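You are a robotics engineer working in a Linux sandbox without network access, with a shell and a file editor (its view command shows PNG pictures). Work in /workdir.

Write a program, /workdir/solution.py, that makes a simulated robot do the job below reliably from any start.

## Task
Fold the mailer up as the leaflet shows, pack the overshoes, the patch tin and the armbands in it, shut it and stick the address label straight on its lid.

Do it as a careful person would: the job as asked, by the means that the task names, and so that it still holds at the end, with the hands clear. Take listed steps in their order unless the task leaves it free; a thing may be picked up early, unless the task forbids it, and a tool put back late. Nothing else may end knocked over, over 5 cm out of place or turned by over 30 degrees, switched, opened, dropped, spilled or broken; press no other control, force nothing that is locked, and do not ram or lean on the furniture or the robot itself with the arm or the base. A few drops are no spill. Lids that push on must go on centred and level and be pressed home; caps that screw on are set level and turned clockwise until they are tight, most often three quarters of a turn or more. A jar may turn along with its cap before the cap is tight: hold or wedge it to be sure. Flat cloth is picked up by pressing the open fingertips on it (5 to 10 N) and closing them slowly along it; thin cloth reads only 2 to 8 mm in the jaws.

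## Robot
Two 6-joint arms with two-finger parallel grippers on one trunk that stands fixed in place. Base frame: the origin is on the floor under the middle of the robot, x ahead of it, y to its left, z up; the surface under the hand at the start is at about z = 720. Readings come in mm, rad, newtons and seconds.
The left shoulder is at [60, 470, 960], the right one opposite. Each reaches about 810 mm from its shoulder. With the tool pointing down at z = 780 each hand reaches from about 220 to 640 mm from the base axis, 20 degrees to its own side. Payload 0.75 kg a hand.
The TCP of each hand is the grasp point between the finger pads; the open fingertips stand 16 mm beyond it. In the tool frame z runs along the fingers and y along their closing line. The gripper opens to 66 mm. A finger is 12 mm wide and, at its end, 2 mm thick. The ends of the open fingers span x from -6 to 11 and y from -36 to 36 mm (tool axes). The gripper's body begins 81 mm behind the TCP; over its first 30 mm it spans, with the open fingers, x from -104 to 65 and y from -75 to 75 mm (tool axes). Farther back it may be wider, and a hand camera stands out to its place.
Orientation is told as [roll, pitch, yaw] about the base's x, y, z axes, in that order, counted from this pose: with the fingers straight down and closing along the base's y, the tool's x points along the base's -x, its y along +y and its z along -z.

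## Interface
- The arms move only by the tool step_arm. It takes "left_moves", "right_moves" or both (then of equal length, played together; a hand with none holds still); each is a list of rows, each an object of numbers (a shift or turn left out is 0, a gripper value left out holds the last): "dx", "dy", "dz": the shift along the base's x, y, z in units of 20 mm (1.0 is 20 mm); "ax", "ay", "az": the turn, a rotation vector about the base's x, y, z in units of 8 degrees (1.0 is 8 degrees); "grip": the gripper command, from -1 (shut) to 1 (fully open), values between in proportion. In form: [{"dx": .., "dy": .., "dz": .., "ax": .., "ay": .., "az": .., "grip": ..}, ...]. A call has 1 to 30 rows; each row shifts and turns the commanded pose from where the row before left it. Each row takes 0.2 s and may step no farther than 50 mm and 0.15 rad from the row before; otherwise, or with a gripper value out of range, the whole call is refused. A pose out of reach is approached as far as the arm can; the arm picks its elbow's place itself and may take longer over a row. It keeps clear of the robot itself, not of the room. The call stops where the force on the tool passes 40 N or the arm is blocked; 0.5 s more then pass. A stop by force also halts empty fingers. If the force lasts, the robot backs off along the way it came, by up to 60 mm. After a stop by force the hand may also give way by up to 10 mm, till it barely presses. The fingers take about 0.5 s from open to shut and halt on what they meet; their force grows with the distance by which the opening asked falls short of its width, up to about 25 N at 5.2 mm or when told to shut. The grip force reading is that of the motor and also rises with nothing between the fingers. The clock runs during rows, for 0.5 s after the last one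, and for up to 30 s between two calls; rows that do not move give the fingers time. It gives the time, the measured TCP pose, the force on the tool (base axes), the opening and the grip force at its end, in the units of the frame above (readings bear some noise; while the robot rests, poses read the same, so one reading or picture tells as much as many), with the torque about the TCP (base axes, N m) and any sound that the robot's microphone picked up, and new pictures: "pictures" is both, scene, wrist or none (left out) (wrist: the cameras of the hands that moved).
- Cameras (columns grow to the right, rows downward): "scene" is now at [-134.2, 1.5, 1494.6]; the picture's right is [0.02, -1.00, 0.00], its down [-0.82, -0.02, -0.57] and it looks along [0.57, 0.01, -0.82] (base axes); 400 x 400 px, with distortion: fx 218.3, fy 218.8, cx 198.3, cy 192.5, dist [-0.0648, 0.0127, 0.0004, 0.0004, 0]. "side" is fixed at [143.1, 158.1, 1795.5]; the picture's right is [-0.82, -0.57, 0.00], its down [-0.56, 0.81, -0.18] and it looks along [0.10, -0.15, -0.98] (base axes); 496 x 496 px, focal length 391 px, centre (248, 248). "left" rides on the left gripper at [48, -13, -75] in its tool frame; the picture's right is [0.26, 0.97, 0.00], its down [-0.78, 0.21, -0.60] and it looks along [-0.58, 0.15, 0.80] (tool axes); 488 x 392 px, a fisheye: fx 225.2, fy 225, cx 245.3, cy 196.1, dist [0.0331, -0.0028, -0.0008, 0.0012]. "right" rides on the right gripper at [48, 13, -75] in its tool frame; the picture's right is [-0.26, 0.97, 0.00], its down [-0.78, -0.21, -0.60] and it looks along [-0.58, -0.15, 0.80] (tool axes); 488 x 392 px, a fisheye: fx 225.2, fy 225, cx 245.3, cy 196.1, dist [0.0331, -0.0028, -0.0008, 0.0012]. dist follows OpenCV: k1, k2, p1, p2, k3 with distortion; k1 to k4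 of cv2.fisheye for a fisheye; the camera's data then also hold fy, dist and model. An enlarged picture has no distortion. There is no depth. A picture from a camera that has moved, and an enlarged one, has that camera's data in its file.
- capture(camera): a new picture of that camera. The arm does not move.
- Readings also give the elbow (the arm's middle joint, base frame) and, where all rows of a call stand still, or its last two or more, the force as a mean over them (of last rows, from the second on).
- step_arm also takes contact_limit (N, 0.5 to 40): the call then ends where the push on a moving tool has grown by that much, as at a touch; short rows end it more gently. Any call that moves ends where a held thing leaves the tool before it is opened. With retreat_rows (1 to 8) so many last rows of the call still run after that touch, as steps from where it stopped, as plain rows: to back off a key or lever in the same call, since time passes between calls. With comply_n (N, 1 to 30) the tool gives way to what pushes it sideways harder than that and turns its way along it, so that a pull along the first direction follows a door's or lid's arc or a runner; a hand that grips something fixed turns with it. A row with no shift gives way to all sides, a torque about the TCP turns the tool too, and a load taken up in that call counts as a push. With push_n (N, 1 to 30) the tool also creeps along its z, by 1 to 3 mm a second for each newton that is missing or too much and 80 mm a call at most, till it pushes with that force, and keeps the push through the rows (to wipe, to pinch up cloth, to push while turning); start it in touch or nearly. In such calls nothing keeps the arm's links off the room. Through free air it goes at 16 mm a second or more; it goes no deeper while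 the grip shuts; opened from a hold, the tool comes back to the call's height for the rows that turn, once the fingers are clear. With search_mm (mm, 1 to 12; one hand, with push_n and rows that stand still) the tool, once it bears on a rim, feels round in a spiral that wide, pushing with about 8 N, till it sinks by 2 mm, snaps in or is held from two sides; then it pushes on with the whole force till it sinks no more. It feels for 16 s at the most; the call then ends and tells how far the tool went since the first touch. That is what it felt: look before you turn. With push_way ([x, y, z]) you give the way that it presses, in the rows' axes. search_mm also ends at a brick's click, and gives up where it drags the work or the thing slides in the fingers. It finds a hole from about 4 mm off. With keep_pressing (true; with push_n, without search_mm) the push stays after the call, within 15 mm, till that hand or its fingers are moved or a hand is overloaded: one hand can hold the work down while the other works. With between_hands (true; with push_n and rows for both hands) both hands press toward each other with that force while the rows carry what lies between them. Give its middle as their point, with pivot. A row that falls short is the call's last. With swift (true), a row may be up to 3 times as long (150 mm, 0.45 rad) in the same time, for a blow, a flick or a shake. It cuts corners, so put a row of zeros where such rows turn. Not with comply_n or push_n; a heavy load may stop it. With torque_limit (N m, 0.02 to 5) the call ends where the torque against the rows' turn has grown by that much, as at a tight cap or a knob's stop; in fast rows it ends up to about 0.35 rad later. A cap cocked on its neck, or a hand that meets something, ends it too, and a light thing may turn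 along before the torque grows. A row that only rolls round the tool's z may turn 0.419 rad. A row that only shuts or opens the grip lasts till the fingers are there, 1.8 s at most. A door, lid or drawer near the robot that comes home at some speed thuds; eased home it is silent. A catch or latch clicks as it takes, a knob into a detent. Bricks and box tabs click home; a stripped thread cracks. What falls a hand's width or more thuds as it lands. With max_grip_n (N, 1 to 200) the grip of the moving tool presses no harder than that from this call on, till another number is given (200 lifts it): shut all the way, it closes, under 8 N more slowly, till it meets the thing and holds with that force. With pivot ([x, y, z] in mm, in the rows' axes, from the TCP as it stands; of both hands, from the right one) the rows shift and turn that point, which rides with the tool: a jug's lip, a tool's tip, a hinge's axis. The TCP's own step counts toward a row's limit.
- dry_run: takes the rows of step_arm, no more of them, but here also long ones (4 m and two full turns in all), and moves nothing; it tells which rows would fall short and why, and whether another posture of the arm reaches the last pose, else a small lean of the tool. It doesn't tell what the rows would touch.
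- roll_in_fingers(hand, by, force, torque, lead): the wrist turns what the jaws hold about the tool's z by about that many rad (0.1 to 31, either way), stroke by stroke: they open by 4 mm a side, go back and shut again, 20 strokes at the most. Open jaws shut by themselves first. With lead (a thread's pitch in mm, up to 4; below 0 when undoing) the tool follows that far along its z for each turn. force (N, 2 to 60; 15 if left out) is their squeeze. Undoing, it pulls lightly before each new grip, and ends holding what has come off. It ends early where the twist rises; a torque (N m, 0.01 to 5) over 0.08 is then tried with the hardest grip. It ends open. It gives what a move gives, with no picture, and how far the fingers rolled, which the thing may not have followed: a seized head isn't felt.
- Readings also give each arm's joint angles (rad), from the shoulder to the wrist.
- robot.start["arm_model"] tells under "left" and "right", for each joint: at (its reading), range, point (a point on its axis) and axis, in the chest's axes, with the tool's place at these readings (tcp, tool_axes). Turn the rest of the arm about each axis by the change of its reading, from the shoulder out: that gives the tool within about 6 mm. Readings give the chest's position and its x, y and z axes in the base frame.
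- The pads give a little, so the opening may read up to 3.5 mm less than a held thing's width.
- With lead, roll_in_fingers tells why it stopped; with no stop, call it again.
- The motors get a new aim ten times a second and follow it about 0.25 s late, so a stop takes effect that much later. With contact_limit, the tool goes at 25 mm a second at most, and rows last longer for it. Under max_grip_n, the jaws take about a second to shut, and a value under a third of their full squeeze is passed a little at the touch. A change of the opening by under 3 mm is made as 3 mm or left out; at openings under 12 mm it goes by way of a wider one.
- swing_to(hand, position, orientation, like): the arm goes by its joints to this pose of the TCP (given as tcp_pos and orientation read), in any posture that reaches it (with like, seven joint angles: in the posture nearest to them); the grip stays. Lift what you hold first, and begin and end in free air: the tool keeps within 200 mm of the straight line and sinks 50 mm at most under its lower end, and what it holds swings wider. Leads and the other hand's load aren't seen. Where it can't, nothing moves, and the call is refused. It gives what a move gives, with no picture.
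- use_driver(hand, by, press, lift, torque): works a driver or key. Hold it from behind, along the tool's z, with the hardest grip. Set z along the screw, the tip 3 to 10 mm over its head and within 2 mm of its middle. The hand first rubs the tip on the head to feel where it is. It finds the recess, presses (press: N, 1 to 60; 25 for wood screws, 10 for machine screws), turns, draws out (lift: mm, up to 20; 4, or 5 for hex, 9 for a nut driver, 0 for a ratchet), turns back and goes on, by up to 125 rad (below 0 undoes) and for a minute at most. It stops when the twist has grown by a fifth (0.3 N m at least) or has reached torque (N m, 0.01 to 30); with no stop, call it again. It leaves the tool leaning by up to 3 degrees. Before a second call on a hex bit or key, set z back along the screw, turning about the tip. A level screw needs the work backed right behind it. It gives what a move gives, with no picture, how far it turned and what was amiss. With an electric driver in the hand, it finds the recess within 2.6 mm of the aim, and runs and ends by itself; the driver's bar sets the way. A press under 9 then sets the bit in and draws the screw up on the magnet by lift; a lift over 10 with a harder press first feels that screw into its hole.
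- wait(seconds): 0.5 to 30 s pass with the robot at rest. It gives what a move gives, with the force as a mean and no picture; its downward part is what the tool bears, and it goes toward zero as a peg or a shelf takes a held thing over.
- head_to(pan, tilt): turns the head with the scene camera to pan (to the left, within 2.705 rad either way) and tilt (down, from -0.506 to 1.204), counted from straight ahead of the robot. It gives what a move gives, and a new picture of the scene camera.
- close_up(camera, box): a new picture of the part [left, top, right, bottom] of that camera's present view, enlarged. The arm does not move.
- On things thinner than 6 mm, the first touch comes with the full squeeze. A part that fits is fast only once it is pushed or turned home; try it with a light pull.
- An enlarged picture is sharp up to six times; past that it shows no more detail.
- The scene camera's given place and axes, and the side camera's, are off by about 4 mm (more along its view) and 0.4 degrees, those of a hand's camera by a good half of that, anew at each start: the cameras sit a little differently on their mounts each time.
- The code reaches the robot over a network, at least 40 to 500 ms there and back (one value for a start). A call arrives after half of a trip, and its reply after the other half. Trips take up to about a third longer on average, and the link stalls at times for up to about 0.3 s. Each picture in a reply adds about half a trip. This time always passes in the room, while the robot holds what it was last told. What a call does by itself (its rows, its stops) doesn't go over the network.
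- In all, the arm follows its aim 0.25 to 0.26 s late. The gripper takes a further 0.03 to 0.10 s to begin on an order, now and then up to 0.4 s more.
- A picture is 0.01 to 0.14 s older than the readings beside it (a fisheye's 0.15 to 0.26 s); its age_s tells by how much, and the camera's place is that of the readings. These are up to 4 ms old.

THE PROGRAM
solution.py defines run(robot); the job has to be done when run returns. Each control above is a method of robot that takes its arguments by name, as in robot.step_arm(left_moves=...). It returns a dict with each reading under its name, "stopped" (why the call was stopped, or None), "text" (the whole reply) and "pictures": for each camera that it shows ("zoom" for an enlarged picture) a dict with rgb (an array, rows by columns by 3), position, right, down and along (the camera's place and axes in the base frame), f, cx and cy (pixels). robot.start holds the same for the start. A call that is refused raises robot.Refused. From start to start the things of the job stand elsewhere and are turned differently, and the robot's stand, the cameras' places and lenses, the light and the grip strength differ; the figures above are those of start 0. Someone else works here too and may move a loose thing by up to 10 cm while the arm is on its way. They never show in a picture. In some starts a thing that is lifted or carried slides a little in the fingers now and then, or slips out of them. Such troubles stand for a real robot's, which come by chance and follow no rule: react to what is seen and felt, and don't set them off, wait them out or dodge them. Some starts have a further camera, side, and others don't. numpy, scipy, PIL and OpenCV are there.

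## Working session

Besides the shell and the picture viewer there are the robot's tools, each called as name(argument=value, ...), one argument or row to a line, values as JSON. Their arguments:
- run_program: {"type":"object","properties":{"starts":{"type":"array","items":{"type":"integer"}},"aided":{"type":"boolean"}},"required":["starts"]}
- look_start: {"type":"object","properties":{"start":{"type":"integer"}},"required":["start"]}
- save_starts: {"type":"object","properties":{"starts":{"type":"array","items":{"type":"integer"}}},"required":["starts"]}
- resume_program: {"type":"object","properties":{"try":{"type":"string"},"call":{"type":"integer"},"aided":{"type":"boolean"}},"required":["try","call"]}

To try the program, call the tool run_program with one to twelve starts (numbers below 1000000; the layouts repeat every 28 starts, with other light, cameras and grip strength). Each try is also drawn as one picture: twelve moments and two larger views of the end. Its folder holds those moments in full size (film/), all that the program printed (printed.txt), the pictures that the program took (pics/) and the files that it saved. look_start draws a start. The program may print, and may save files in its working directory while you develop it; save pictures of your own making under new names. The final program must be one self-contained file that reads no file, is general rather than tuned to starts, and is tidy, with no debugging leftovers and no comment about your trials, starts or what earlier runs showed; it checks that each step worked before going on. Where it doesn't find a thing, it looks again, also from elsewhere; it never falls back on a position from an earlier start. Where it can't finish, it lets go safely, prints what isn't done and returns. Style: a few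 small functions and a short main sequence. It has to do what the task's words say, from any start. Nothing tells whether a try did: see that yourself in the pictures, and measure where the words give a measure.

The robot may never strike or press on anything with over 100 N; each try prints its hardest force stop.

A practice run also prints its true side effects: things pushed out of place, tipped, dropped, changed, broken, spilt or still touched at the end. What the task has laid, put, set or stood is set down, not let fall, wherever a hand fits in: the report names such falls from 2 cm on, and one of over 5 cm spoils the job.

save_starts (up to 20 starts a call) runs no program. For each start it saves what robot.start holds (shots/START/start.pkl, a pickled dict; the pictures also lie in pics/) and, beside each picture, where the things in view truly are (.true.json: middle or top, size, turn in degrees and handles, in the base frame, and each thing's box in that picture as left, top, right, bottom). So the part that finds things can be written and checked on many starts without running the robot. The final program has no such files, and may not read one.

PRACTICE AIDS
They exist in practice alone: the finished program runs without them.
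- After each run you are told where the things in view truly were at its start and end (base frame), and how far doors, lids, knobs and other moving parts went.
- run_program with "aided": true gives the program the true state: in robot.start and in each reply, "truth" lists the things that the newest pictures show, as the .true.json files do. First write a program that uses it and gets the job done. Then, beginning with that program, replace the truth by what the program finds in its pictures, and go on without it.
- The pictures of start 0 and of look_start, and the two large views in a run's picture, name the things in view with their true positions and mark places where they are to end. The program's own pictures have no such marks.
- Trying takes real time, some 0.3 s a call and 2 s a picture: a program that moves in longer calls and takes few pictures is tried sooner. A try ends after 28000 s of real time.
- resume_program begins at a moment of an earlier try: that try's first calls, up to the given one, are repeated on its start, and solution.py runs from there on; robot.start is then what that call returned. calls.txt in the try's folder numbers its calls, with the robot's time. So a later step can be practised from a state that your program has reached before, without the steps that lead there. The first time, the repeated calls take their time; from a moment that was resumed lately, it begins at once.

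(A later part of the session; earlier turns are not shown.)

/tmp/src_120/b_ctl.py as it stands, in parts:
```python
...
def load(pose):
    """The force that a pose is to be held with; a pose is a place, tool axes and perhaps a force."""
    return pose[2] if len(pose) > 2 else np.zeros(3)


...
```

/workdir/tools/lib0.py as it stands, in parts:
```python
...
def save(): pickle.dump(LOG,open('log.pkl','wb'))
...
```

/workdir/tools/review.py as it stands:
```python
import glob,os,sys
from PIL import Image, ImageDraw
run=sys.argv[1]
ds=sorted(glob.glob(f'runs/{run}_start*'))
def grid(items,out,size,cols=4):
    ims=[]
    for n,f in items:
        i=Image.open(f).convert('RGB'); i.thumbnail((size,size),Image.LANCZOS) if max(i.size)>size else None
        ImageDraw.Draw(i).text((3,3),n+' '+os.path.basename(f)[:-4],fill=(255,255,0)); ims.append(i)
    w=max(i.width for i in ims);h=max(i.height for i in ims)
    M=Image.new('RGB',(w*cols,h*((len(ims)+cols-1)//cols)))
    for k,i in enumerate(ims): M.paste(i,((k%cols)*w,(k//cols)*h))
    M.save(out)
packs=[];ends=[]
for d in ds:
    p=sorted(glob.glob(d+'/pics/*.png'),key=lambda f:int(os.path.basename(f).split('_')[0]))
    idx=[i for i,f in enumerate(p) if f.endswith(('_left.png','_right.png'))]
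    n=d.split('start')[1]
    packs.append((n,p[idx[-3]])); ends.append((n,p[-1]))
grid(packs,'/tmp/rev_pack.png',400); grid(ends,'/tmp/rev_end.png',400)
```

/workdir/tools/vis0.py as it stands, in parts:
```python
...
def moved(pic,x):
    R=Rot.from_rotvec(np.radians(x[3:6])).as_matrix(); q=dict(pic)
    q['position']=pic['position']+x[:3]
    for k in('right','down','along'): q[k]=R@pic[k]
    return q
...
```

```bash
cd /workdir; cat tools/mont.py | head -30; cat src/h_pack.py | sed -n 1,75p; ls runs/125_start3001/pics | sed -n '/^4[2-9]/p' | tr '\n' ' '
```

```text
import sys
from PIL import Image, ImageDraw
def mont(files,out,cols=3,size=None,label=True):
    ims=[Image.open(f).convert('RGB') for f in files]
    if size: ims=[i.resize((size,int(size*i.height/i.width)),Image.LANCZOS) for i in ims]
    w=max(i.width for i in ims); h=max(i.height for i in ims)
    rows=(len(ims)+cols-1)//cols
    M=Image.new('RGB',(w*cols,h*rows))
    for k,i in enumerate(ims):
        if label: ImageDraw.Draw(i).text((3,3),files[k].split('/')[-1][:-4],fill=(255,255,0))
        M.paste(i,((k%cols)*w,(k//cols)*h))
    M.save(out)
if __name__=='__main__':
    mont(sys.argv[4:],sys.argv[1],int(sys.argv[2]),int(sys.argv[3]) or None)
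# ---------------------------------------------------------------- the goods

# length and width of each thing, and its place in the mailer: how far to the left, and the height of what it lies on
GOODS = {"overshoes": (85, 48, -24, 3), "patch tin": (48, 48, -28, 20), "armbands": (60, 36, 33, 3)}


def over_good(place, azimuth, z):
    """Pose of a hand whose jaws close across an azimuth, leant as the standing lid asks for."""
    return vec(*place[:2], z), tool(azimuth, 11, azimuth + 180)


def best_azimuth(rig, name, place):
    """The way round a thing that leaves the left hand and its wrist most room."""
    at, B = place_of(*rig.blank)
    tall = [UNDER_DECK, rig.obstacles["leaflet"], (*(at + 55 * B[:, 1])[:2], rig.blank[2], 272, 30)]
    outline = vec((-140, 24), (-140, -24), (-45, 76), (-45, -76), (0, 76), (0, -76), (45, 24), (45, -24))

    def worth(azimuth):
        p, R = over_good(place, azimuth, BOARD + 4)
        q = joints_for("left", p - R @ TIP, R)
        if q is None:
            return -999
        return min(40, 150 * np.minimum(q - LIMITS[0], LIMITS[1] - q).min(), room(rig, (*place[:2], azimuth), outline, tall)) - 3 * q[5]
    return max(place[2] + np.arange(0, 360, 30 if name == "patch tin" else 180), key=worth)


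def holds(rig, name):
    return "left" in rig.taken and abs(rig.arms["left"].gap + 1.5 - GOODS[name][1]) < 4


def in_mailer(rig, place):
    return room(rig, place, vec((0, 0)), [(*rig.blank, 170, 105)]) < -10


def pick(rig, name, place, still):
    """Take a thing by its sides with the left hand; one that has been seen to lie still is taken even against glare."""
    floor = BOARD if room(rig, place, vec((0, 0)), [rig.obstacles["board"]]) < 5 else TABLE
    azimuth = best_azimuth(rig, name, place)
    rig.grip(left=66)
    rig.swing(left=over_good(place, azimuth, floor + 110))
    for _ in range(3):
        rig.move(left=over_good(place, azimuth, floor + 50))
        found = good_at_hand(rig, name, floor + 8)
        shift = np.inf if found is None else np.linalg.norm(found[:2] - place[:2])
        twist = 0 if found is None or name == "patch tin" else (found[2] - azimuth + 90) % 180 - 90
        if shift > 40 or abs(twist) > 30:
            if still:
                break
            raise Trouble(f"the hand does not see the {name} where the head did")
        place, azimuth = found, azimuth + twist
        if shift < 10 and abs(twist) < 12:
            break
    rig.move(left=over_good(place, azimuth, floor + 28))
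    rig.settle("left", within=2)
    rig.move(step=8, left=over_good(place, azimuth, floor + 4))
    rig.grip(left=0)
    note('grasp', azimuth, rig.miss('left'), rig.arms['left'].gap)
    rig.taken["left"] = rig.arms["left"].goal
    if not holds(rig, name):
        rig.taken.clear()
        raise Trouble(f"the {name} is not held well")
    rig.move(step=10, left=over_good(place, azimuth, floor + 110))


def slid_by(rig, name):
    """How far toward the lid a held thing sticks out of the fingers; one that is felt but not seen counts as centred."""
    tip = rig.arms["left"].pose()[0]
    place = good_at_hand(rig, name, tip[2] + 4)
    return 0.0 if place is None else (place[:2] - tip[:2]) @ place_of(*rig.blank)[1][:2, 1]


def lay(rig, name):
    """Lay the thing that the left hand holds in its place in the mailer."""
    _, width, left, floor = GOODS[name]

420_zoom.json 420_zoom.png 421_zoom.json 421_zoom.png 427_left.json 427_left.png 432_zoom.json 432_zoom.png 434_zoom.json 434_zoom.png 435_zoom.json 435_zoom.png 441_left.json 441_left.png 447_zoom.json 447_zoom.png 455_left.json 455_left.png 462_left.json 462_left.png 466_zoom.json 466_zoom.png 467_zoom.json 467_zoom.png 472_left.json 472_left.png 479_zoom.json 479_zoom.png 484_left.json 484_left.png 491_left.json 491_left.png 495_zoom.json 495_zoom.png 499_zoom.json 499_zoom.png 
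```

```bash
cd /workdir && python3 tools/review.py 126; python3 - <<'EOF'
import sys,glob,re; sys.path.insert(0,'tools')
from mont import mont
from PIL import Image, ImageDraw
import json
rows=[]
for run in ('125_start3001','125_start3002','125_start3004','125_start3006','126_start3015'):
    fs=sorted(glob.glob(f'runs/{run}/pics/*.png'))
    num=lambda f:int(f.split('/')[-1][:3])
    left=[f for f in fs if f.endswith('_left.png') and num(f)>200]
    lo,hi=num(left[0])-8,num(left[-1])
    wide=[f for f in fs if f.endswith('_zoom.png') and lo<=num(f)<=hi and json.load(open(f[:-4]+'.json'))['along'][1]>0.12]
    print(run,[num(f) for f in wide]); rows.append(wide[:5])
M=Image.new('RGB',(5*280,5*280))
for r,row in enumerate(rows):
    for c,f in enumerate(row):
        i=Image.open(f).convert('RGB').resize((280,280),Image.LANCZOS); ImageDraw.Draw(i).text((3,3),f.split('/')[1][-4:]+' '+f.split('/')[-1],fill=(255,255,0)); M.paste(i,(c*280,r*280))
M.save('/tmp/moved.png')
EOF
```

```text
125_start3001 []
125_start3002 []
125_start3004 []
125_start3006 []
126_start3015 []
```

View /tmp/rev_end.png

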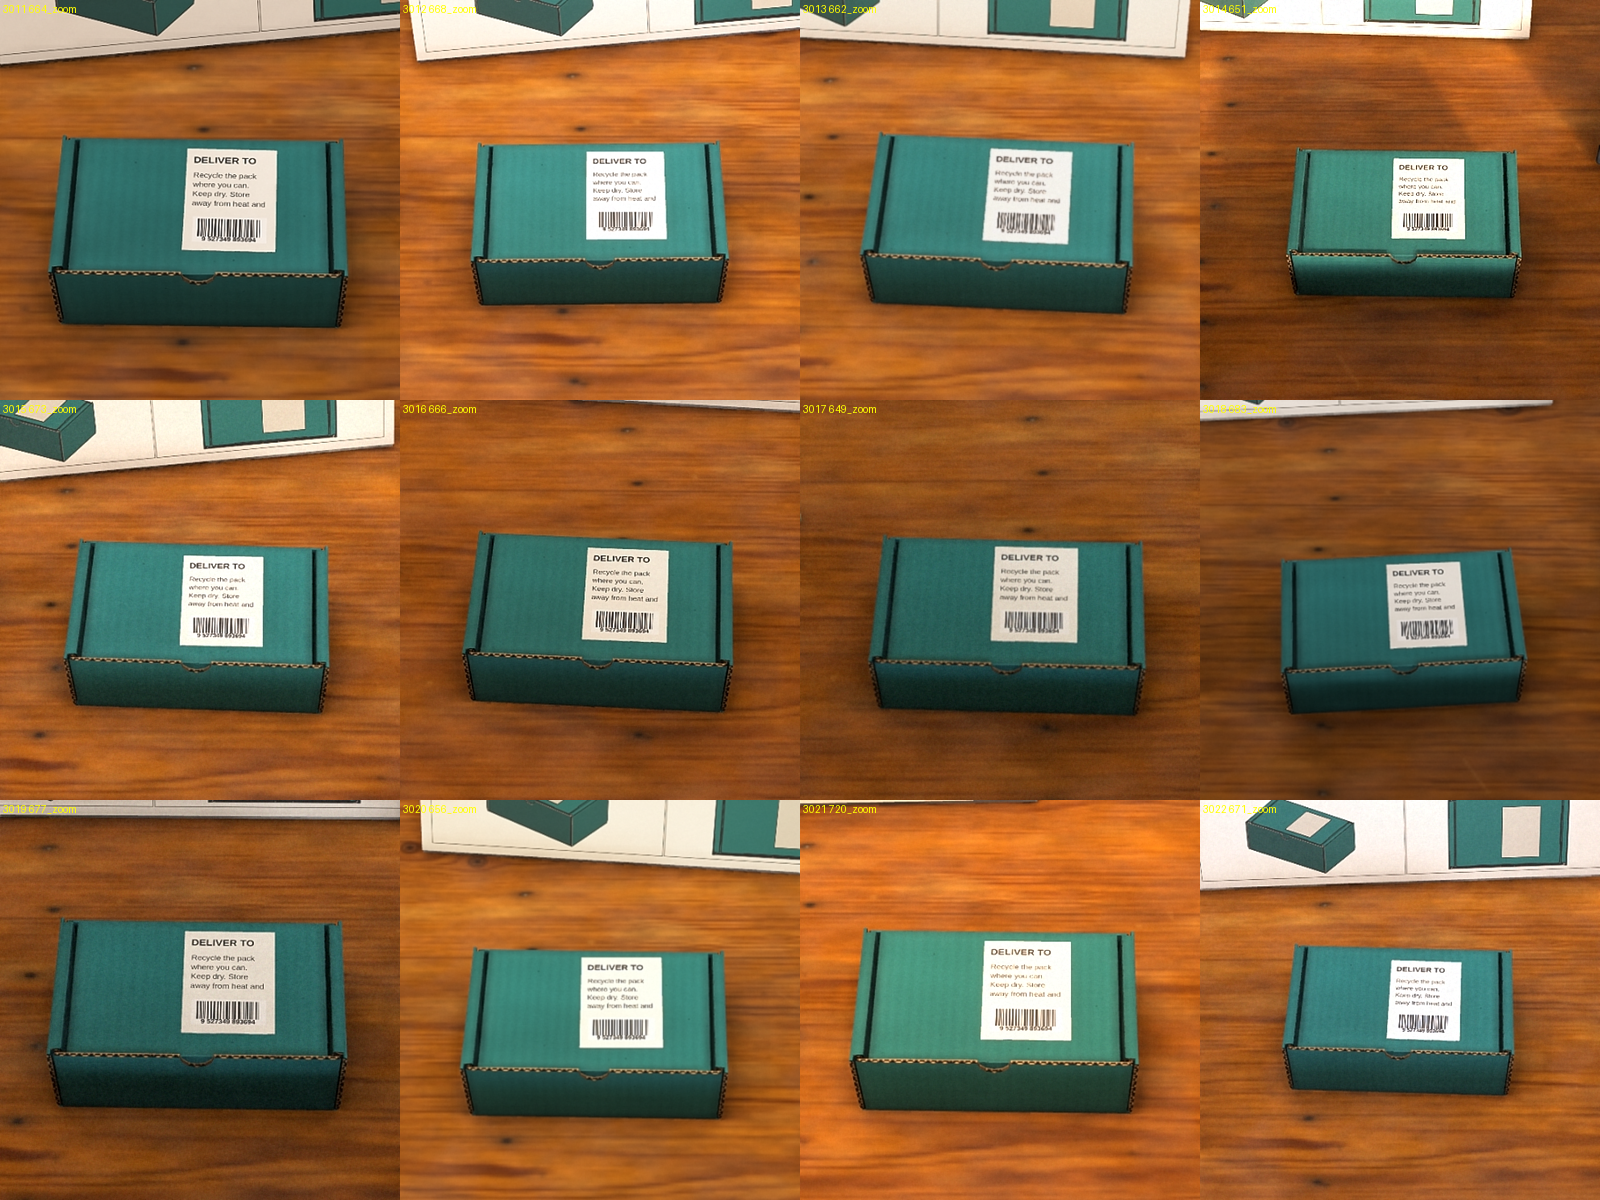

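View /tmp/rev_pack.png

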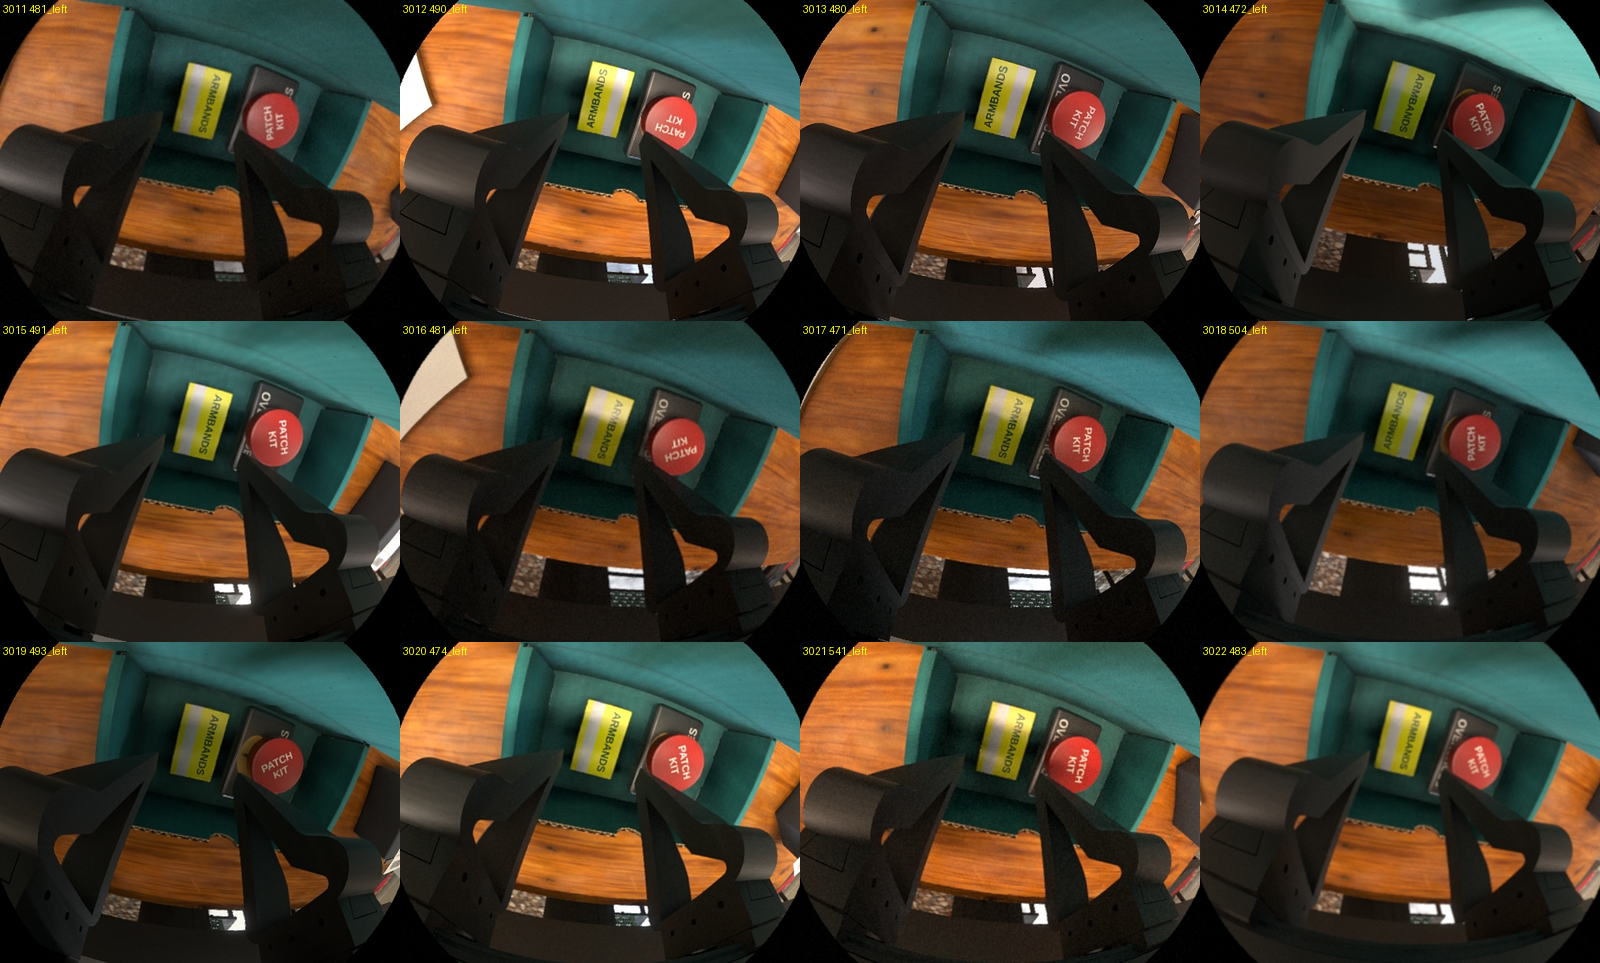

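run_program(
  starts=[3023,3024,3025,3026,3027,3028,3029,3030,3031,3032],
)

```text
start 3023: the program ran to its end; ended at 1372 s after 678 calls; force stops 0; side effects: none; picture: runs/127_start3023/film.png
truly, at the start (base frame, mm): mailer middle [290.0, 170.0, 721.0], turned -113.0 degrees; overshoes middle [305.0, 523.0, 737.0], turned 177.0 degrees; mailer inside top [293.0, 169.0, 723.0], turned -113.0 degrees; patch tin middle [405.0, 534.0, 737.0], turned 93.0 degrees; armbands middle [483.0, 529.0, 737.0], turned 98.0 degrees; address label middle [396.0, -242.0, 795.0], turned -63.0 degrees; mailer right back ear middle [323.0, 33.0, 721.0], turned to 0.0 degrees (shut 90.0, open 0.0); mailer right wall top middle [227.0, 23.0, 721.0], turned to 0.0 degrees (shut 90.0, open 0.0); mailer right outer wall middle [241.0, 55.0, 721.0], turned to -0.0 degrees (shut 90.0, open 0.0); mailer right inner wall middle [214.0, -8.0, 721.0], turned to 0.0 degrees (shut 90.0, open 0.0); mailer right lid wing middle [405.0, 7.0, 721.0], turned to 0.0 degrees (shut 90.0, open 0.0); mailer right front ear middle [168.0, 99.0, 721.0], turned to -0.0 degrees (shut 90.0, open 0.0); mailer back wall middle [369.0, 137.0, 721.0], turned to -0.0 degrees (shut 90.0, open 0.0); mailer left inner wall middle [366.0, 349.0, 721.0], turned to 0.0 degrees (shut 90.0, open 0.0); mailer lid middle [446.0, 104.0, 721.0], turned to -0.0 degrees (shut 90.0, open 0.0); mailer left wall top middle [352.0, 317.0, 721.0], turned to 0.0 degrees (shut 90.0, open 0.0)
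truly, at the end (base frame, mm): mailer middle [390.0, 50.0, 721.0], turned -91.0 degrees; overshoes middle [395.0, 21.0, 731.0], turned -2.0 degrees; mailer inside top [394.0, 50.0, 723.0], turned -91.0 degrees; patch tin middle [394.0, 17.0, 748.0], turned 2.0 degrees; armbands middle [393.0, 82.0, 731.0], turned -2.0 degrees; address label middle [391.0, 30.0, 784.0], turned -91.0 degrees; small order board middle [390.0, 528.0, 724.0], turned 93.0 degrees; label feeder middle [434.0, -222.0, 757.0], turned -63.0 degrees
truly, parts that move: mailer right back ear turns from 90 (shut) to 0 (open) degrees: 0 at the start, -5.7 to 148.2 on the way, 89.5 at the end; mailer right wall top turns from 90 (shut) to 0 (open) degrees: 0 at the start, -0.1 to 99.3 on the way, 85.6 at the end; mailer right outer wall turns from 90 (shut) to 0 (open) degrees: -0 at the start, -0 to 90.6 on the way, 89.6 at the end; mailer right inner wall turns from 90 (shut) to 0 (open) degrees: 0 at the start, -0.1 to 105 on the way, 93.8 at the end; mailer right lid wing turns from 90 (shut) to 0 (open) degrees: 0 at the start, 0 to 156.4 on the way, 91.5 at the end; mailer right front ear turns from 90 (shut) to 0 (open) degrees: -0 at the start, -0 to 162.7 on the way, 89.5 at the end; mailer back wall turns from 90 (shut) to 0 (open) degrees: -0 at the start, -0 to 143.9 on the way, 91 at the end; mailer left inner wall turns from 90 (shut) to 0 (open) degrees: 0 at the start, 0 to 110.2 on the way, 98.9 at the end
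Trying to fold the left side: the left side has not clicked in.
The mailer is folded, packed, shut and labelled.

start 3024: the program ran to its end; ended at 1340 s after 586 calls; force stops 1, the hardest at 40 N; side effects: none; picture: runs/127_start3024/film.png
truly, at the start (base frame, mm): mailer middle [258.0, 1.0, 721.0], turned -108.0 degrees; overshoes middle [443.0, 278.0, 737.0], turned -86.0 degrees; mailer inside top [262.0, 0.0, 723.0], turned -108.0 degrees; patch tin middle [421.0, 375.0, 737.0], turned -170.0 degrees; armbands middle [418.0, 454.0, 737.0], turned -165.0 degrees; address label middle [341.0, -360.0, 795.0], turned -108.0 degrees; small order board middle [428.0, 361.0, 724.0], turned -170.0 degrees; mailer back wall middle [339.0, -25.0, 721.0], turned to -0.0 degrees (shut 90.0, open 0.0); mailer right back ear middle [303.0, -133.0, 721.0], turned to 0.0 degrees (shut 90.0, open 0.0); mailer right outer wall middle [219.0, -117.0, 721.0], turned to -0.0 degrees (shut 90.0, open 0.0); mailer lid middle [419.0, -51.0, 721.0], turned to -0.0 degrees (shut 90.0, open 0.0); mailer front wall middle [177.0, 28.0, 721.0], turned to -0.0 degrees (shut 90.0, open 0.0); mailer right wall top middle [208.0, -150.0, 721.0], turned to 0.0 degrees (shut 90.0, open 0.0); mailer right lid wing middle [387.0, -151.0, 721.0], turned to 0.0 degrees (shut 90.0, open 0.0); mailer right front ear middle [143.0, -80.0, 721.0], turned to -0.0 degrees (shut 90.0, open 0.0); mailer left back ear middle [373.0, 83.0, 721.0], turned to 0.0 degrees (shut 90.0, open 0.0)
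truly, at the end (base frame, mm): mailer middle [386.0, 19.0, 721.0], turned -94.0 degrees; overshoes middle [388.0, -8.0, 731.0], turned -4.0 degrees; mailer inside top [390.0, 19.0, 723.0], turned -94.0 degrees; patch tin middle [388.0, -11.0, 748.0], turned 125.0 degrees; armbands middle [388.0, 51.0, 731.0], turned -5.0 degrees; address label middle [210.0, -560.0, 720.0], turned 117.0 degrees; label feeder middle [382.0, -373.0, 757.0], turned -108.0 degrees; small order board middle [429.0, 361.0, 724.0], turned -170.0 degrees
truly, parts that move: mailer back wall turns from 90 (shut) to 0 (open) degrees: -0 at the start, -0 to 145.5 on the way, 91.2 at the end; mailer right back ear turns from 90 (shut) to 0 (open) degrees: 0 at the start, -8.9 to 153.7 on the way, 89.5 at the end; mailer right outer wall turns from 90 (shut) to 0 (open) degrees: -0 at the start, -0 to 91 on the way, 89.6 at the end; mailer lid turns from 90 (shut) to 0 (open) degrees: -0 at the start, -3 to 91.3 on the way, 91.3 at the end; mailer front wall turns from 90 (shut) to 0 (open) degrees: -0 at the start, -0 to 90.1 on the way, 89.2 at the end; mailer right wall top turns from 90 (shut) to 0 (open) degrees: 0 at the start, -0.1 to 99.4 on the way, 81.8 at the end; mailer right lid wing turns from 90 (shut) to 0 (open) degrees: 0 at the start, 0 to 152.5 on the way, 89.1 at the end; mailer right front ear turns from 90 (shut) to 0 (open) degrees: -0 at the start, -0 to 161.3 on the way, 89.5 at the end
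Trying to take the label: the arm was stopped: stopped in row 2 (right hand): the force on the tool passed its limit at 40 N (the readings are from after the stop); the commanded pose is now the measured one.
Trying to take the label: the label is not to be seen.
Trying to take the label: the label is not to be seen.
Trying to take the label: the label is not to be seen.
Stopped: it did not work in four tries. Not done: take the label; lay the label on the lid; press the label on; see that the lid stays shut; see that the label is straight.

start 3025: the program ran to its end; ended at 1156 s after 597 calls; force stops 0; side effects: none; picture: runs/127_start3025/film.png
truly, at the start (base frame, mm): mailer middle [307.0, 70.0, 721.0], turned -112.0 degrees; overshoes middle [426.0, 524.0, 737.0], turned 160.0 degrees; mailer inside top [311.0, 68.0, 723.0], turned -112.0 degrees; patch tin middle [525.0, 505.0, 737.0], turned 76.0 degrees; armbands middle [598.0, 477.0, 737.0], turned 81.0 degrees; address label middle [452.0, -229.0, 795.0], turned -79.0 degrees; mailer front wall middle [228.0, 102.0, 721.0], turned to 0.0 degrees (shut 90.0, open 0.0); mailer right outer wall middle [260.0, -46.0, 721.0], turned to -0.0 degrees (shut 90.0, open 0.0); mailer back wall middle [386.0, 37.0, 721.0], turned to -0.0 degrees (shut 90.0, open 0.0); mailer right front ear middle [186.0, -4.0, 721.0], turned to -0.0 degrees (shut 90.0, open 0.0); mailer right back ear middle [342.0, -67.0, 721.0], turned to 0.0 degrees (shut 90.0, open 0.0); mailer right wall top middle [247.0, -78.0, 721.0], turned to 0.0 degrees (shut 90.0, open 0.0); mailer right inner wall middle [234.0, -110.0, 721.0], turned to 0.0 degrees (shut 90.0, open 0.0); mailer left outer wall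 middle [354.0, 185.0, 721.0], turned to -0.0 degrees (shut 90.0, open 0.0); mailer left front ear middle [272.0, 207.0, 721.0], turned to -0.0 degrees (shut 90.0, open 0.0); mailer left back ear middle [428.0, 143.0, 721.0], turned to 0.0 degrees (shut 90.0, open 0.0)
truly, at the end (base frame, mm): mailer middle [396.0, 41.0, 721.0], turned -91.0 degrees; overshoes middle [402.0, 13.0, 731.0], turned -3.0 degrees; mailer inside top [400.0, 41.0, 723.0], turned -91.0 degrees; patch tin middle [402.0, 9.0, 748.0], turned 44.0 degrees; armbands middle [400.0, 76.0, 731.0], turned 0.0 degrees; address label middle [398.0, 20.0, 784.0], turned -90.0 degrees; small order board middle [509.0, 504.0, 724.0], turned 76.0 degrees
truly, parts that move: mailer front wall turns from 90 (shut) to 0 (open) degrees: 0 at the start, 0 to 89.8 on the way, 89.4 at the end; mailer right outer wall turns from 90 (shut) to 0 (open) degrees: -0 at the start, -0 to 90.5 on the way, 89.6 at the end; mailer back wall turns from 90 (shut) to 0 (open) degrees: -0 at the start, -0 to 144.1 on the way, 91 at the end; mailer right front ear turns from 90 (shut) to 0 (open) degrees: -0 at the start, -0 to 162 on the way, 89.5 at the end; mailer right back ear turns from 90 (shut) to 0 (open) degrees: 0 at the start, -6.4 to 147.9 on the way, 89.5 at the end; mailer right wall top turns from 90 (shut) to 0 (open) degrees: 0 at the start, 0 to 99 on the way, 82.2 at the end; mailer right inner wall turns from 90 (shut) to 0 (open) degrees: 0 at the start, 0 to 110.3 on the way, 97.1 at the end; mailer left outer wall turns from 90 (shut) to 0 (open) degrees: -0 at the start, -0 to 93.4 on the way, 89.6 at the end
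The mailer is folded, packed, shut and labelled.

start 3026: the program ran to its end; ended at 1217 s after 608 calls; force stops 0; side effects: none; picture: runs/127_start3026/film.png
truly, at the start (base frame, mm): mailer middle [314.0, -65.0, 721.0], turned -97.0 degrees; overshoes middle [429.0, 435.0, 737.0], turned 122.0 degrees; mailer inside top [318.0, -65.0, 723.0], turned -97.0 degrees; patch tin middle [494.0, 359.0, 737.0], turned 38.0 degrees; armbands middle [534.0, 291.0, 737.0], turned 43.0 degrees; address label middle [397.0, -398.0, 795.0], turned -89.0 degrees; mailer front wall middle [229.0, -54.0, 721.0], turned to 0.0 degrees (shut 90.0, open 0.0); mailer left front ear middle [244.0, 58.0, 721.0], turned to -0.0 degrees (shut 90.0, open 0.0); mailer left outer wall middle [329.0, 60.0, 721.0], turned to -0.0 degrees (shut 90.0, open 0.0); mailer back wall middle [399.0, -75.0, 721.0], turned to -0.0 degrees (shut 90.0, open 0.0); mailer left wall top middle [333.0, 94.0, 721.0], turned to 0.0 degrees (shut 90.0, open 0.0); mailer right front ear middle [217.0, -167.0, 721.0], turned to -0.0 degrees (shut 90.0, open 0.0); mailer left back ear middle [411.0, 38.0, 721.0], turned to 0.0 degrees (shut 90.0, open 0.0); mailer right outer wall middle [299.0, -189.0, 721.0], turned to -0.0 degrees (shut 90.0, open 0.0); small order board middle [481.0, 368.0, 724.0], turned 38.0 degrees; mailer left inner wall middle [337.0, 128.0, 721.0], turned to 0.0 degrees (shut 90.0, open 0.0)
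truly, at the end (base frame, mm): mailer middle [386.0, 6.0, 721.0], turned -94.0 degrees; overshoes middle [384.0, -18.0, 731.0], turned -4.0 degrees; mailer inside top [390.0, 5.0, 723.0], turned -94.0 degrees; patch tin middle [390.0, -22.0, 748.0], turned 3.0 degrees; armbands middle [391.0, 38.0, 731.0], turned -5.0 degrees; address label middle [389.0, -14.0, 784.0], turned -94.0 degrees; label feeder middle [439.0, -397.0, 757.0], turned -89.0 degrees; small order board middle [481.0, 368.0, 724.0], turned 38.0 degrees
truly, parts that move: mailer front wall turns from 90 (shut) to 0 (open) degrees: 0 at the start, 0 to 90.1 on the way, 89.3 at the end; mailer left front ear turns from 90 (shut) to 0 (open) degrees: -0 at the start, -0 to 158.4 on the way, 89.5 at the end; mailer left outer wall turns from 90 (shut) to 0 (open) degrees: -0 at the start, -0 to 93.4 on the way, 89.6 at the end; mailer back wall turns from 90 (shut) to 0 (open) degrees: -0 at the start, -0 to 144.8 on the way, 91.1 at the end; mailer left wall top turns from 90 (shut) to 0 (open) degrees: 0 at the start, 0 to 92.5 on the way, 81.1 at the end; mailer right front ear turns from 90 (shut) to 0 (open) degrees: -0 at the start, -0 to 160.6 on the way, 89.5 at the end; mailer left back ear turns from 90 (shut) to 0 (open) degrees: 0 at the start, -19.4 to 152.1 on the way, 89.5 at the end; mailer right outer wall turns from 90 (shut) to 0 (open) degrees: -0 at the start, -0 to 90.5 on the way, 89.6 at the end
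The mailer is folded, packed, shut and labelled.

start 3027: the program ran to its end; ended at 1341 s after 633 calls; force stops 0; side effects: none; picture: runs/127_start3027/film.png
truly, at the start (base frame, mm): mailer middle [294.0, -15.0, 721.0], turned -81.0 degrees; overshoes middle [373.0, 239.0, 737.0], turned -134.0 degrees; mailer inside top [298.0, -15.0, 723.0], turned -81.0 degrees; patch tin middle [430.0, 321.0, 737.0], turned 142.0 degrees; armbands middle [486.0, 377.0, 737.0], turned 147.0 degrees; address label middle [346.0, -403.0, 795.0], turned -125.0 degrees; small order board middle [425.0, 306.0, 724.0], turned 142.0 degrees; mailer front wall middle [210.0, -29.0, 721.0], turned to -0.0 degrees (shut 90.0, open 0.0); mailer back wall middle [379.0, -1.0, 721.0], turned to -0.0 degrees (shut 90.0, open 0.0); mailer right outer wall middle [315.0, -139.0, 721.0], turned to -0.0 degrees (shut 90.0, open 0.0); mailer right front ear middle [230.0, -141.0, 721.0], turned to -0.0 degrees (shut 90.0, open 0.0); mailer right back ear middle [396.0, -114.0, 721.0], turned to 0.0 degrees (shut 90.0, open 0.0); mailer right wall top middle [320.0, -173.0, 721.0], turned to 0.0 degrees (shut 90.0, open 0.0); mailer left outer wall middle [274.0, 108.0, 721.0], turned to -0.0 degrees (shut 90.0, open 0.0); mailer left front ear middle [192.0, 83.0, 721.0], turned to -0.0 degrees (shut 90.0, open 0.0); mailer left back ear middle [358.0, 111.0, 721.0], turned to 0.0 degrees (shut 90.0, open 0.0)
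truly, at the end (base frame, mm): mailer middle [384.0, 21.0, 721.0], turned -92.0 degrees; overshoes middle [391.0, -7.0, 731.0], turned 177.0 degrees; mailer inside top [388.0, 21.0, 723.0], turned -92.0 degrees; patch tin middle [390.0, -11.0, 748.0], turned 111.0 degrees; armbands middle [393.0, 51.0, 731.0], turned -4.0 degrees; address label middle [387.0, 4.0, 784.0], turned -91.0 degrees; label feeder middle [382.0, -428.0, 757.0], turned -125.0 degrees; small order board middle [425.0, 306.0, 724.0], turned 142.0 degrees
truly, parts that move: mailer front wall turns from 90 (shut) to 0 (open) degrees: -0 at the start, -0 to 91.4 on the way, 89.4 at the end; mailer back wall turns from 90 (shut) to 0 (open) degrees: -0 at the start, -0 to 144.5 on the way, 91 at the end; mailer right outer wall turns from 90 (shut) to 0 (open) degrees: -0 at the start, -0.3 to 90.5 on the way, 89.6 at the end; mailer right front ear turns from 90 (shut) to 0 (open) degrees: -0 at the start, -1.3 to 161.1 on the way, 89.5 at the end; mailer right back ear turns from 90 (shut) to 0 (open) degrees: 0 at the start, -7.3 to 149 on the way, 89.5 at the end; mailer right wall top turns from 90 (shut) to 0 (open) degrees: 0 at the start, -0.1 to 99.4 on the way, 82.2 at the end; mailer left outer wall turns from 90 (shut) to 0 (open) degrees: -0 at the start, -0 to 91.1 on the way, 89.6 at the end; mailer left front ear turns from 90 (shut) to 0 (open) degrees: -0 at the start, -0 to 162.7 on the way, 89.5 at the end
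The mailer is folded, packed, shut and labelled.

start 3028: the program ran to its end; ended at 1261 s after 603 calls; force stops 0; side effects: none; picture: runs/127_start3028/film.png
truly, at the start (base frame, mm): mailer middle [330.0, 117.0, 721.0], turned -96.0 degrees; overshoes middle [556.0, 453.0, 737.0], turned -11.0 degrees; mailer inside top [334.0, 116.0, 723.0], turned -96.0 degrees; patch tin middle [456.0, 456.0, 737.0], turned -95.0 degrees; armbands middle [379.0, 473.0, 737.0], turned -90.0 degrees; address label middle [324.0, -282.0, 795.0], turned -102.0 degrees; mailer right outer wall middle [316.0, -7.0, 721.0], turned to -0.0 degrees (shut 90.0, open 0.0); mailer right back ear middle [401.0, -6.0, 721.0], turned to 0.0 degrees (shut 90.0, open 0.0); mailer right wall top middle [312.0, -42.0, 721.0], turned to 0.0 degrees (shut 90.0, open 0.0); mailer right inner wall middle [308.0, -76.0, 721.0], turned to 0.0 degrees (shut 90.0, open 0.0); mailer left inner wall middle [352.0, 310.0, 721.0], turned to 0.0 degrees (shut 90.0, open 0.0); mailer back wall middle [415.0, 107.0, 721.0], turned to -0.0 degrees (shut 90.0, open 0.0); mailer right front ear middle [234.0, 13.0, 721.0], turned to -0.0 degrees (shut 90.0, open 0.0); mailer right lid wing middle [487.0, -7.0, 721.0], turned to 0.0 degrees (shut 90.0, open 0.0); mailer left wall top middle [348.0, 276.0, 721.0], turned to 0.0 degrees (shut 90.0, open 0.0); mailer left outer wall middle [344.0, 241.0, 721.0], turned to -0.0 degrees (shut 90.0, open 0.0)
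truly, at the end (base frame, mm): mailer middle [393.0, 4.0, 721.0], turned -91.0 degrees; overshoes middle [397.0, -21.0, 731.0], turned -180.0 degrees; mailer inside top [397.0, 4.0, 723.0], turned -91.0 degrees; patch tin middle [394.0, -25.0, 748.0], turned -156.0 degrees; armbands middle [402.0, 32.0, 731.0], turned 178.0 degrees; address label middle [396.0, -15.0, 784.0], turned -91.0 degrees; small order board middle [471.0, 460.0, 724.0], turned -95.0 degrees; label feeder middle [366.0, -291.0, 757.0], turned -102.0 degrees
truly, parts that move: mailer right outer wall turns from 90 (shut) to 0 (open) degrees: -0 at the start, -0 to 90.5 on the way, 89.6 at the end; mailer right back ear turns from 90 (shut) to 0 (open) degrees: 0 at the start, -6.9 to 149 on the way, 89.5 at the end; mailer right wall top turns from 90 (shut) to 0 (open) degrees: 0 at the start, 0 to 99.3 on the way, 82.2 at the end; mailer right inner wall turns from 90 (shut) to 0 (open) degrees: 0 at the start, 0 to 99.8 on the way, 97.1 at the end; mailer left inner wall turns from 90 (shut) to 0 (open) degrees: 0 at the start, 0 to 109.1 on the way, 97.2 at the end; mailer back wall turns from 90 (shut) to 0 (open) degrees: -0 at the start, -0 to 144.3 on the way, 91 at the end; mailer right front ear turns from 90 (shut) to 0 (open) degrees: -0 at the start, -0.7 to 160.7 on the way, 89.5 at the end; mailer right lid wing turns from 90 (shut) to 0 (open) degrees: 0 at the start, -0.2 to 155.1 on the way, 90.6 at the end
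The mailer is folded, packed, shut and labelled.

start 3029: the program ran to its end; ended at 1189 s after 592 calls; force stops 0; side effects: none; picture: runs/127_start3029/film.png
truly, at the start (base frame, mm): mailer middle [306.0, 122.0, 721.0], turned -89.0 degrees; overshoes middle [486.0, 478.0, 737.0], turned 6.0 degrees; mailer inside top [310.0, 122.0, 723.0], turned -89.0 degrees; patch tin middle [389.0, 452.0, 737.0], turned -78.0 degrees; armbands middle [311.0, 446.0, 737.0], turned -73.0 degrees; address label middle [408.0, -204.0, 795.0], turned -87.0 degrees; mailer right outer wall middle [307.0, -3.0, 721.0], turned to -0.0 degrees (shut 90.0, open 0.0); mailer right wall top middle [308.0, -38.0, 721.0], turned to 0.0 degrees (shut 90.0, open 0.0); mailer right front ear middle [223.0, 7.0, 721.0], turned to -0.0 degrees (shut 90.0, open 0.0); mailer right back ear middle [391.0, 9.0, 721.0], turned to 0.0 degrees (shut 90.0, open 0.0); mailer right inner wall middle [308.0, -72.0, 721.0], turned to 0.0 degrees (shut 90.0, open 0.0); mailer front wall middle [220.0, 120.0, 721.0], turned to 0.0 degrees (shut 90.0, open 0.0); mailer back wall middle [391.0, 123.0, 721.0], turned to -0.0 degrees (shut 90.0, open 0.0); small order board middle [403.0, 460.0, 724.0], turned -78.0 degrees; mailer right lid wing middle [477.0, 19.0, 721.0], turned to 0.0 degrees (shut 90.0, open 0.0); mailer left inner wall middle [303.0, 316.0, 721.0], turned to 0.0 degrees (shut 90.0, open 0.0)
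truly, at the end (base frame, mm): mailer middle [387.0, 63.0, 721.0], turned -92.0 degrees; overshoes middle [390.0, 36.0, 731.0], turned 177.0 degrees; patch tin middle [394.0, 34.0, 748.0], turned -170.0 degrees; armbands middle [393.0, 95.0, 731.0], turned 178.0 degrees; address label middle [389.0, 44.0, 784.0], turned -91.0 degrees; small order board middle [403.0, 460.0, 724.0], turned -78.0 degrees; label feeder middle [451.0, -202.0, 757.0], turned -87.0 degrees
truly, parts that move: mailer right outer wall turns from 90 (shut) to 0 (open) degrees: -0 at the start, -0 to 90.5 on the way, 89.6 at the end; mailer right wall top turns from 90 (shut) to 0 (open) degrees: 0 at the start, 0 to 99.4 on the way, 82.3 at the end; mailer right front ear turns from 90 (shut) to 0 (open) degrees: -0 at the start, -8.3 to 160.7 on the way, 89.5 at the end; mailer right back ear turns from 90 (shut) to 0 (open) degrees: 0 at the start, -6.9 to 147.2 on the way, 89.5 at the end; mailer right inner wall turns from 90 (shut) to 0 (open) degrees: 0 at the start, 0 to 99.8 on the way, 97 at the end; mailer front wall turns from 90 (shut) to 0 (open) degrees: 0 at the start, 0 to 90.2 on the way, 89.4 at the end; mailer back wall turns from 90 (shut) to 0 (open) degrees: -0 at the start, -0 to 144.3 on the way, 91 at the end; mailer right lid wing turns from 90 (shut) to 0 (open) degrees: 0 at the start, 0 to 153.8 on the way, 89.6 at the end
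The mailer is folded, packed, shut and labelled.

start 3030: the program ran to its end; ended at 1176 s after 617 calls; force stops 0; side effects: none; picture: runs/127_start3030/film.png
truly, at the start (base frame, mm): mailer middle [319.0, 95.0, 721.0], turned -63.0 degrees; overshoes middle [386.0, 594.0, 737.0], turned 98.0 degrees; mailer inside top [323.0, 97.0, 723.0], turned -63.0 degrees; patch tin middle [416.0, 498.0, 737.0], turned 14.0 degrees; armbands middle [425.0, 420.0, 737.0], turned 19.0 degrees; address label middle [348.0, -239.0, 795.0], turned -82.0 degrees; mailer front wall middle [244.0, 56.0, 721.0], turned to 0.0 degrees (shut 90.0, open 0.0); mailer right front ear middle [296.0, -45.0, 721.0], turned to -0.0 degrees (shut 90.0, open 0.0); mailer right outer wall middle [376.0, -16.0, 721.0], turned to -0.0 degrees (shut 90.0, open 0.0); mailer right wall top middle [392.0, -47.0, 721.0], turned to 0.0 degrees (shut 90.0, open 0.0); mailer back wall middle [396.0, 134.0, 721.0], turned to -0.0 degrees (shut 90.0, open 0.0); mailer left front ear middle [193.0, 158.0, 721.0], turned to -0.0 degrees (shut 90.0, open 0.0); mailer right back ear middle [446.0, 32.0, 721.0], turned to 0.0 degrees (shut 90.0, open 0.0); mailer left outer wall middle [262.0, 206.0, 721.0], turned to -0.0 degrees (shut 90.0, open 0.0); mailer right inner wall middle [408.0, -78.0, 721.0], turned to 0.0 degrees (shut 90.0, open 0.0); mailer left wall top middle [246.0, 237.0, 721.0], turned to 0.0 degrees (shut 90.0, open 0.0)
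truly, at the end (base frame, mm): mailer middle [386.0, 48.0, 721.0], turned -91.0 degrees; overshoes middle [390.0, 19.0, 731.0], turned -2.0 degrees; mailer inside top [390.0, 48.0, 723.0], turned -91.0 degrees; patch tin middle [388.0, 19.0, 748.0], turned -47.0 degrees; armbands middle [390.0, 85.0, 731.0], turned 179.0 degrees; address label middle [391.0, 28.0, 784.0], turned -91.0 degrees; small order board middle [407.0, 511.0, 724.0], turned 14.0 degrees; label feeder middle [391.0, -233.0, 757.0], turned -82.0 degrees
truly, parts that move: mailer front wall turns from 90 (shut) to 0 (open) degrees: 0 at the start, 0 to 89.8 on the way, 89.4 at the end; mailer right front ear turns from 90 (shut) to 0 (open) degrees: -0 at the start, -2.5 to 160.4 on the way, 89.5 at the end; mailer right outer wall turns from 90 (shut) to 0 (open) degrees: -0 at the start, -0 to 90.5 on the way, 89.6 at the end; mailer right wall top turns from 90 (shut) to 0 (open) degrees: 0 at the start, 0 to 99.4 on the way, 87.7 at the end; mailer back wall turns from 90 (shut) to 0 (open) degrees: -0 at the start, -0 to 145.2 on the way, 91 at the end; mailer left front ear turns from 90 (shut) to 0 (open) degrees: -0 at the start, -0 to 162.2 on the way, 89.5 at the end; mailer right back ear turns from 90 (shut) to 0 (open) degrees: 0 at the start, -7.9 to 148.9 on the way, 89.5 at the end; mailer left outer wall turns from 90 (shut) to 0 (open) degrees: -0 at the start, -0 to 90.9 on the way, 89.6 at the end
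The mailer is folded, packed, shut and labelled.

start 3031: the program ran to its end; ended at 1314 s after 602 calls; force stops 0; side effects: none; picture: runs/127_start3031/film.png
truly, at the start (base frame, mm): mailer middle [360.0, 132.0, 721.0], turned -77.0 degrees; overshoes middle [592.0, 469.0, 737.0], turned -24.0 degrees; mailer inside top [364.0, 133.0, 723.0], turned -77.0 degrees; patch tin middle [495.0, 495.0, 737.0], turned -108.0 degrees; armbands middle [424.0, 528.0, 737.0], turned -103.0 degrees; address label middle [379.0, -217.0, 795.0], turned -87.0 degrees; mailer right front ear middle [305.0, 2.0, 721.0], turned to -0.0 degrees (shut 90.0, open 0.0); mailer front wall middle [277.0, 112.0, 721.0], turned to 0.0 degrees (shut 90.0, open 0.0); mailer right outer wall middle [389.0, 10.0, 721.0], turned to -0.0 degrees (shut 90.0, open 0.0); mailer right wall top middle [397.0, -24.0, 721.0], turned to 0.0 degrees (shut 90.0, open 0.0); mailer right inner wall middle [405.0, -57.0, 721.0], turned to 0.0 degrees (shut 90.0, open 0.0); mailer right back ear middle [469.0, 41.0, 721.0], turned to 0.0 degrees (shut 90.0, open 0.0); mailer back wall middle [444.0, 152.0, 721.0], turned to -0.0 degrees (shut 90.0, open 0.0); mailer left front ear middle [252.0, 223.0, 721.0], turned to -0.0 degrees (shut 90.0, open 0.0); mailer left inner wall middle [315.0, 321.0, 721.0], turned to 0.0 degrees (shut 90.0, open 0.0); small order board middle [511.0, 495.0, 724.0], turned -108.0 degrees
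truly, at the end (base frame, mm): mailer middle [385.0, 71.0, 721.0], turned -90.0 degrees; overshoes middle [391.0, 43.0, 731.0], turned -2.0 degrees; patch tin middle [388.0, 41.0, 748.0], turned -140.0 degrees; armbands middle [387.0, 105.0, 731.0], turned 179.0 degrees; address label middle [387.0, 49.0, 784.0], turned -90.0 degrees; small order board middle [511.0, 495.0, 724.0], turned -108.0 degrees; label feeder middle [421.0, -215.0, 757.0], turned -87.0 degrees; mailer left wall top middle [386.0, 161.0, 785.0], turned to 82.9 degrees (shut 90.0, open 0.0); mailer left front ear middle [355.0, 161.0, 752.0], turned to 89.5 degrees (shut 90.0, open 0.0)
truly, parts that move: mailer right front ear turns from 90 (shut) to 0 (open) degrees: -0 at the start, -0 to 161.1 on the way, 89.5 at the end; mailer front wall turns from 90 (shut) to 0 (open) degrees: 0 at the start, 0 to 89.7 on the way, 89.3 at the end; mailer right outer wall turns from 90 (shut) to 0 (open) degrees: -0 at the start, -0 to 90.5 on the way, 89.6 at the end; mailer right wall top turns from 90 (shut) to 0 (open) degrees: 0 at the start, 0 to 99.4 on the way, 83.2 at the end; mailer right inner wall turns from 90 (shut) to 0 (open) degrees: 0 at the start, -0.1 to 109.9 on the way, 96.1 at the end; mailer right back ear turns from 90 (shut) to 0 (open) degrees: 0 at the start, -7.6 to 152.6 on the way, 89.5 at the end; mailer back wall turns from 90 (shut) to 0 (open) degrees: -0 at the start, -0 to 144.6 on the way, 91.1 at the end; mailer left front ear turns from 90 (shut) to 0 (open) degrees: -0 at the start, -0 to 161.4 on the way, 89.5 at the end
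The mailer is folded, packed, shut and labelled.

start 3032: the program ran to its end; ended at 1224 s after 608 calls; force stops 0; side effects: none; picture: runs/127_start3032/film.png
truly, at the start (base frame, mm): mailer middle [328.0, 90.0, 721.0], turned -106.0 degrees; overshoes middle [546.0, 366.0, 737.0], turned -43.0 degrees; mailer inside top [332.0, 89.0, 723.0], turned -106.0 degrees; patch tin middle [463.0, 422.0, 737.0], turned -127.0 degrees; armbands middle [406.0, 477.0, 737.0], turned -122.0 degrees; address label middle [374.0, -312.0, 795.0], turned -109.0 degrees; mailer right back ear middle [377.0, -43.0, 721.0], turned to 0.0 degrees (shut 90.0, open 0.0); mailer right outer wall middle [293.0, -30.0, 721.0], turned to -0.0 degrees (shut 90.0, open 0.0); mailer right wall top middle [283.0, -63.0, 721.0], turned to 0.0 degrees (shut 90.0, open 0.0); mailer right inner wall middle [273.0, -96.0, 721.0], turned to 0.0 degrees (shut 90.0, open 0.0); mailer back wall middle [410.0, 66.0, 721.0], turned to -0.0 degrees (shut 90.0, open 0.0); mailer right lid wing middle [461.0, -59.0, 721.0], turned to 0.0 degrees (shut 90.0, open 0.0); mailer right front ear middle [215.0, 5.0, 721.0], turned to -0.0 degrees (shut 90.0, open 0.0); mailer lid middle [491.0, 42.0, 721.0], turned to -0.0 degrees (shut 90.0, open 0.0); mailer front wall middle [247.0, 114.0, 721.0], turned to 0.0 degrees (shut 90.0, open 0.0); mailer left inner wall middle [383.0, 276.0, 721.0], turned to 0.0 degrees (shut 90.0, open 0.0)
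truly, at the end (base frame, mm): mailer middle [374.0, 19.0, 721.0], turned -89.0 degrees; overshoes middle [379.0, -10.0, 731.0], turned 0.0 degrees; mailer inside top [378.0, 19.0, 723.0], turned -89.0 degrees; armbands middle [377.0, 49.0, 731.0], turned -179.0 degrees; address label middle [380.0, 0.0, 784.0], turned -89.0 degrees; label feeder middle [415.0, -325.0, 757.0], turned -109.0 degrees; small order board middle [478.0, 417.0, 724.0], turned -127.0 degrees
truly, parts that move: mailer right back ear turns from 90 (shut) to 0 (open) degrees: 0 at the start, -8.6 to 153.1 on the way, 89.5 at the end; mailer right outer wall turns from 90 (shut) to 0 (open) degrees: -0 at the start, -0 to 90.6 on the way, 89.6 at the end; mailer right wall top turns from 90 (shut) to 0 (open) degrees: 0 at the start, 0 to 99.4 on the way, 81.9 at the end; mailer right inner wall turns from 90 (shut) to 0 (open) degrees: 0 at the start, 0 to 100 on the way, 97.4 at the end; mailer back wall turns from 90 (shut) to 0 (open) degrees: -0 at the start, -0 to 145.5 on the way, 91.1 at the end; mailer right lid wing turns from 90 (shut) to 0 (open) degrees: 0 at the start, 0 to 156.4 on the way, 91.1 at the end; mailer right front ear turns from 90 (shut) to 0 (open) degrees: -0 at the start, -0 to 159.2 on the way, 89.5 at the end; mailer lid turns from 90 (shut) to 0 (open) degrees: -0 at the start, -3.2 to 91.5 on the way, 91.5 at the end
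The mailer is folded, packed, shut and labelled.
```

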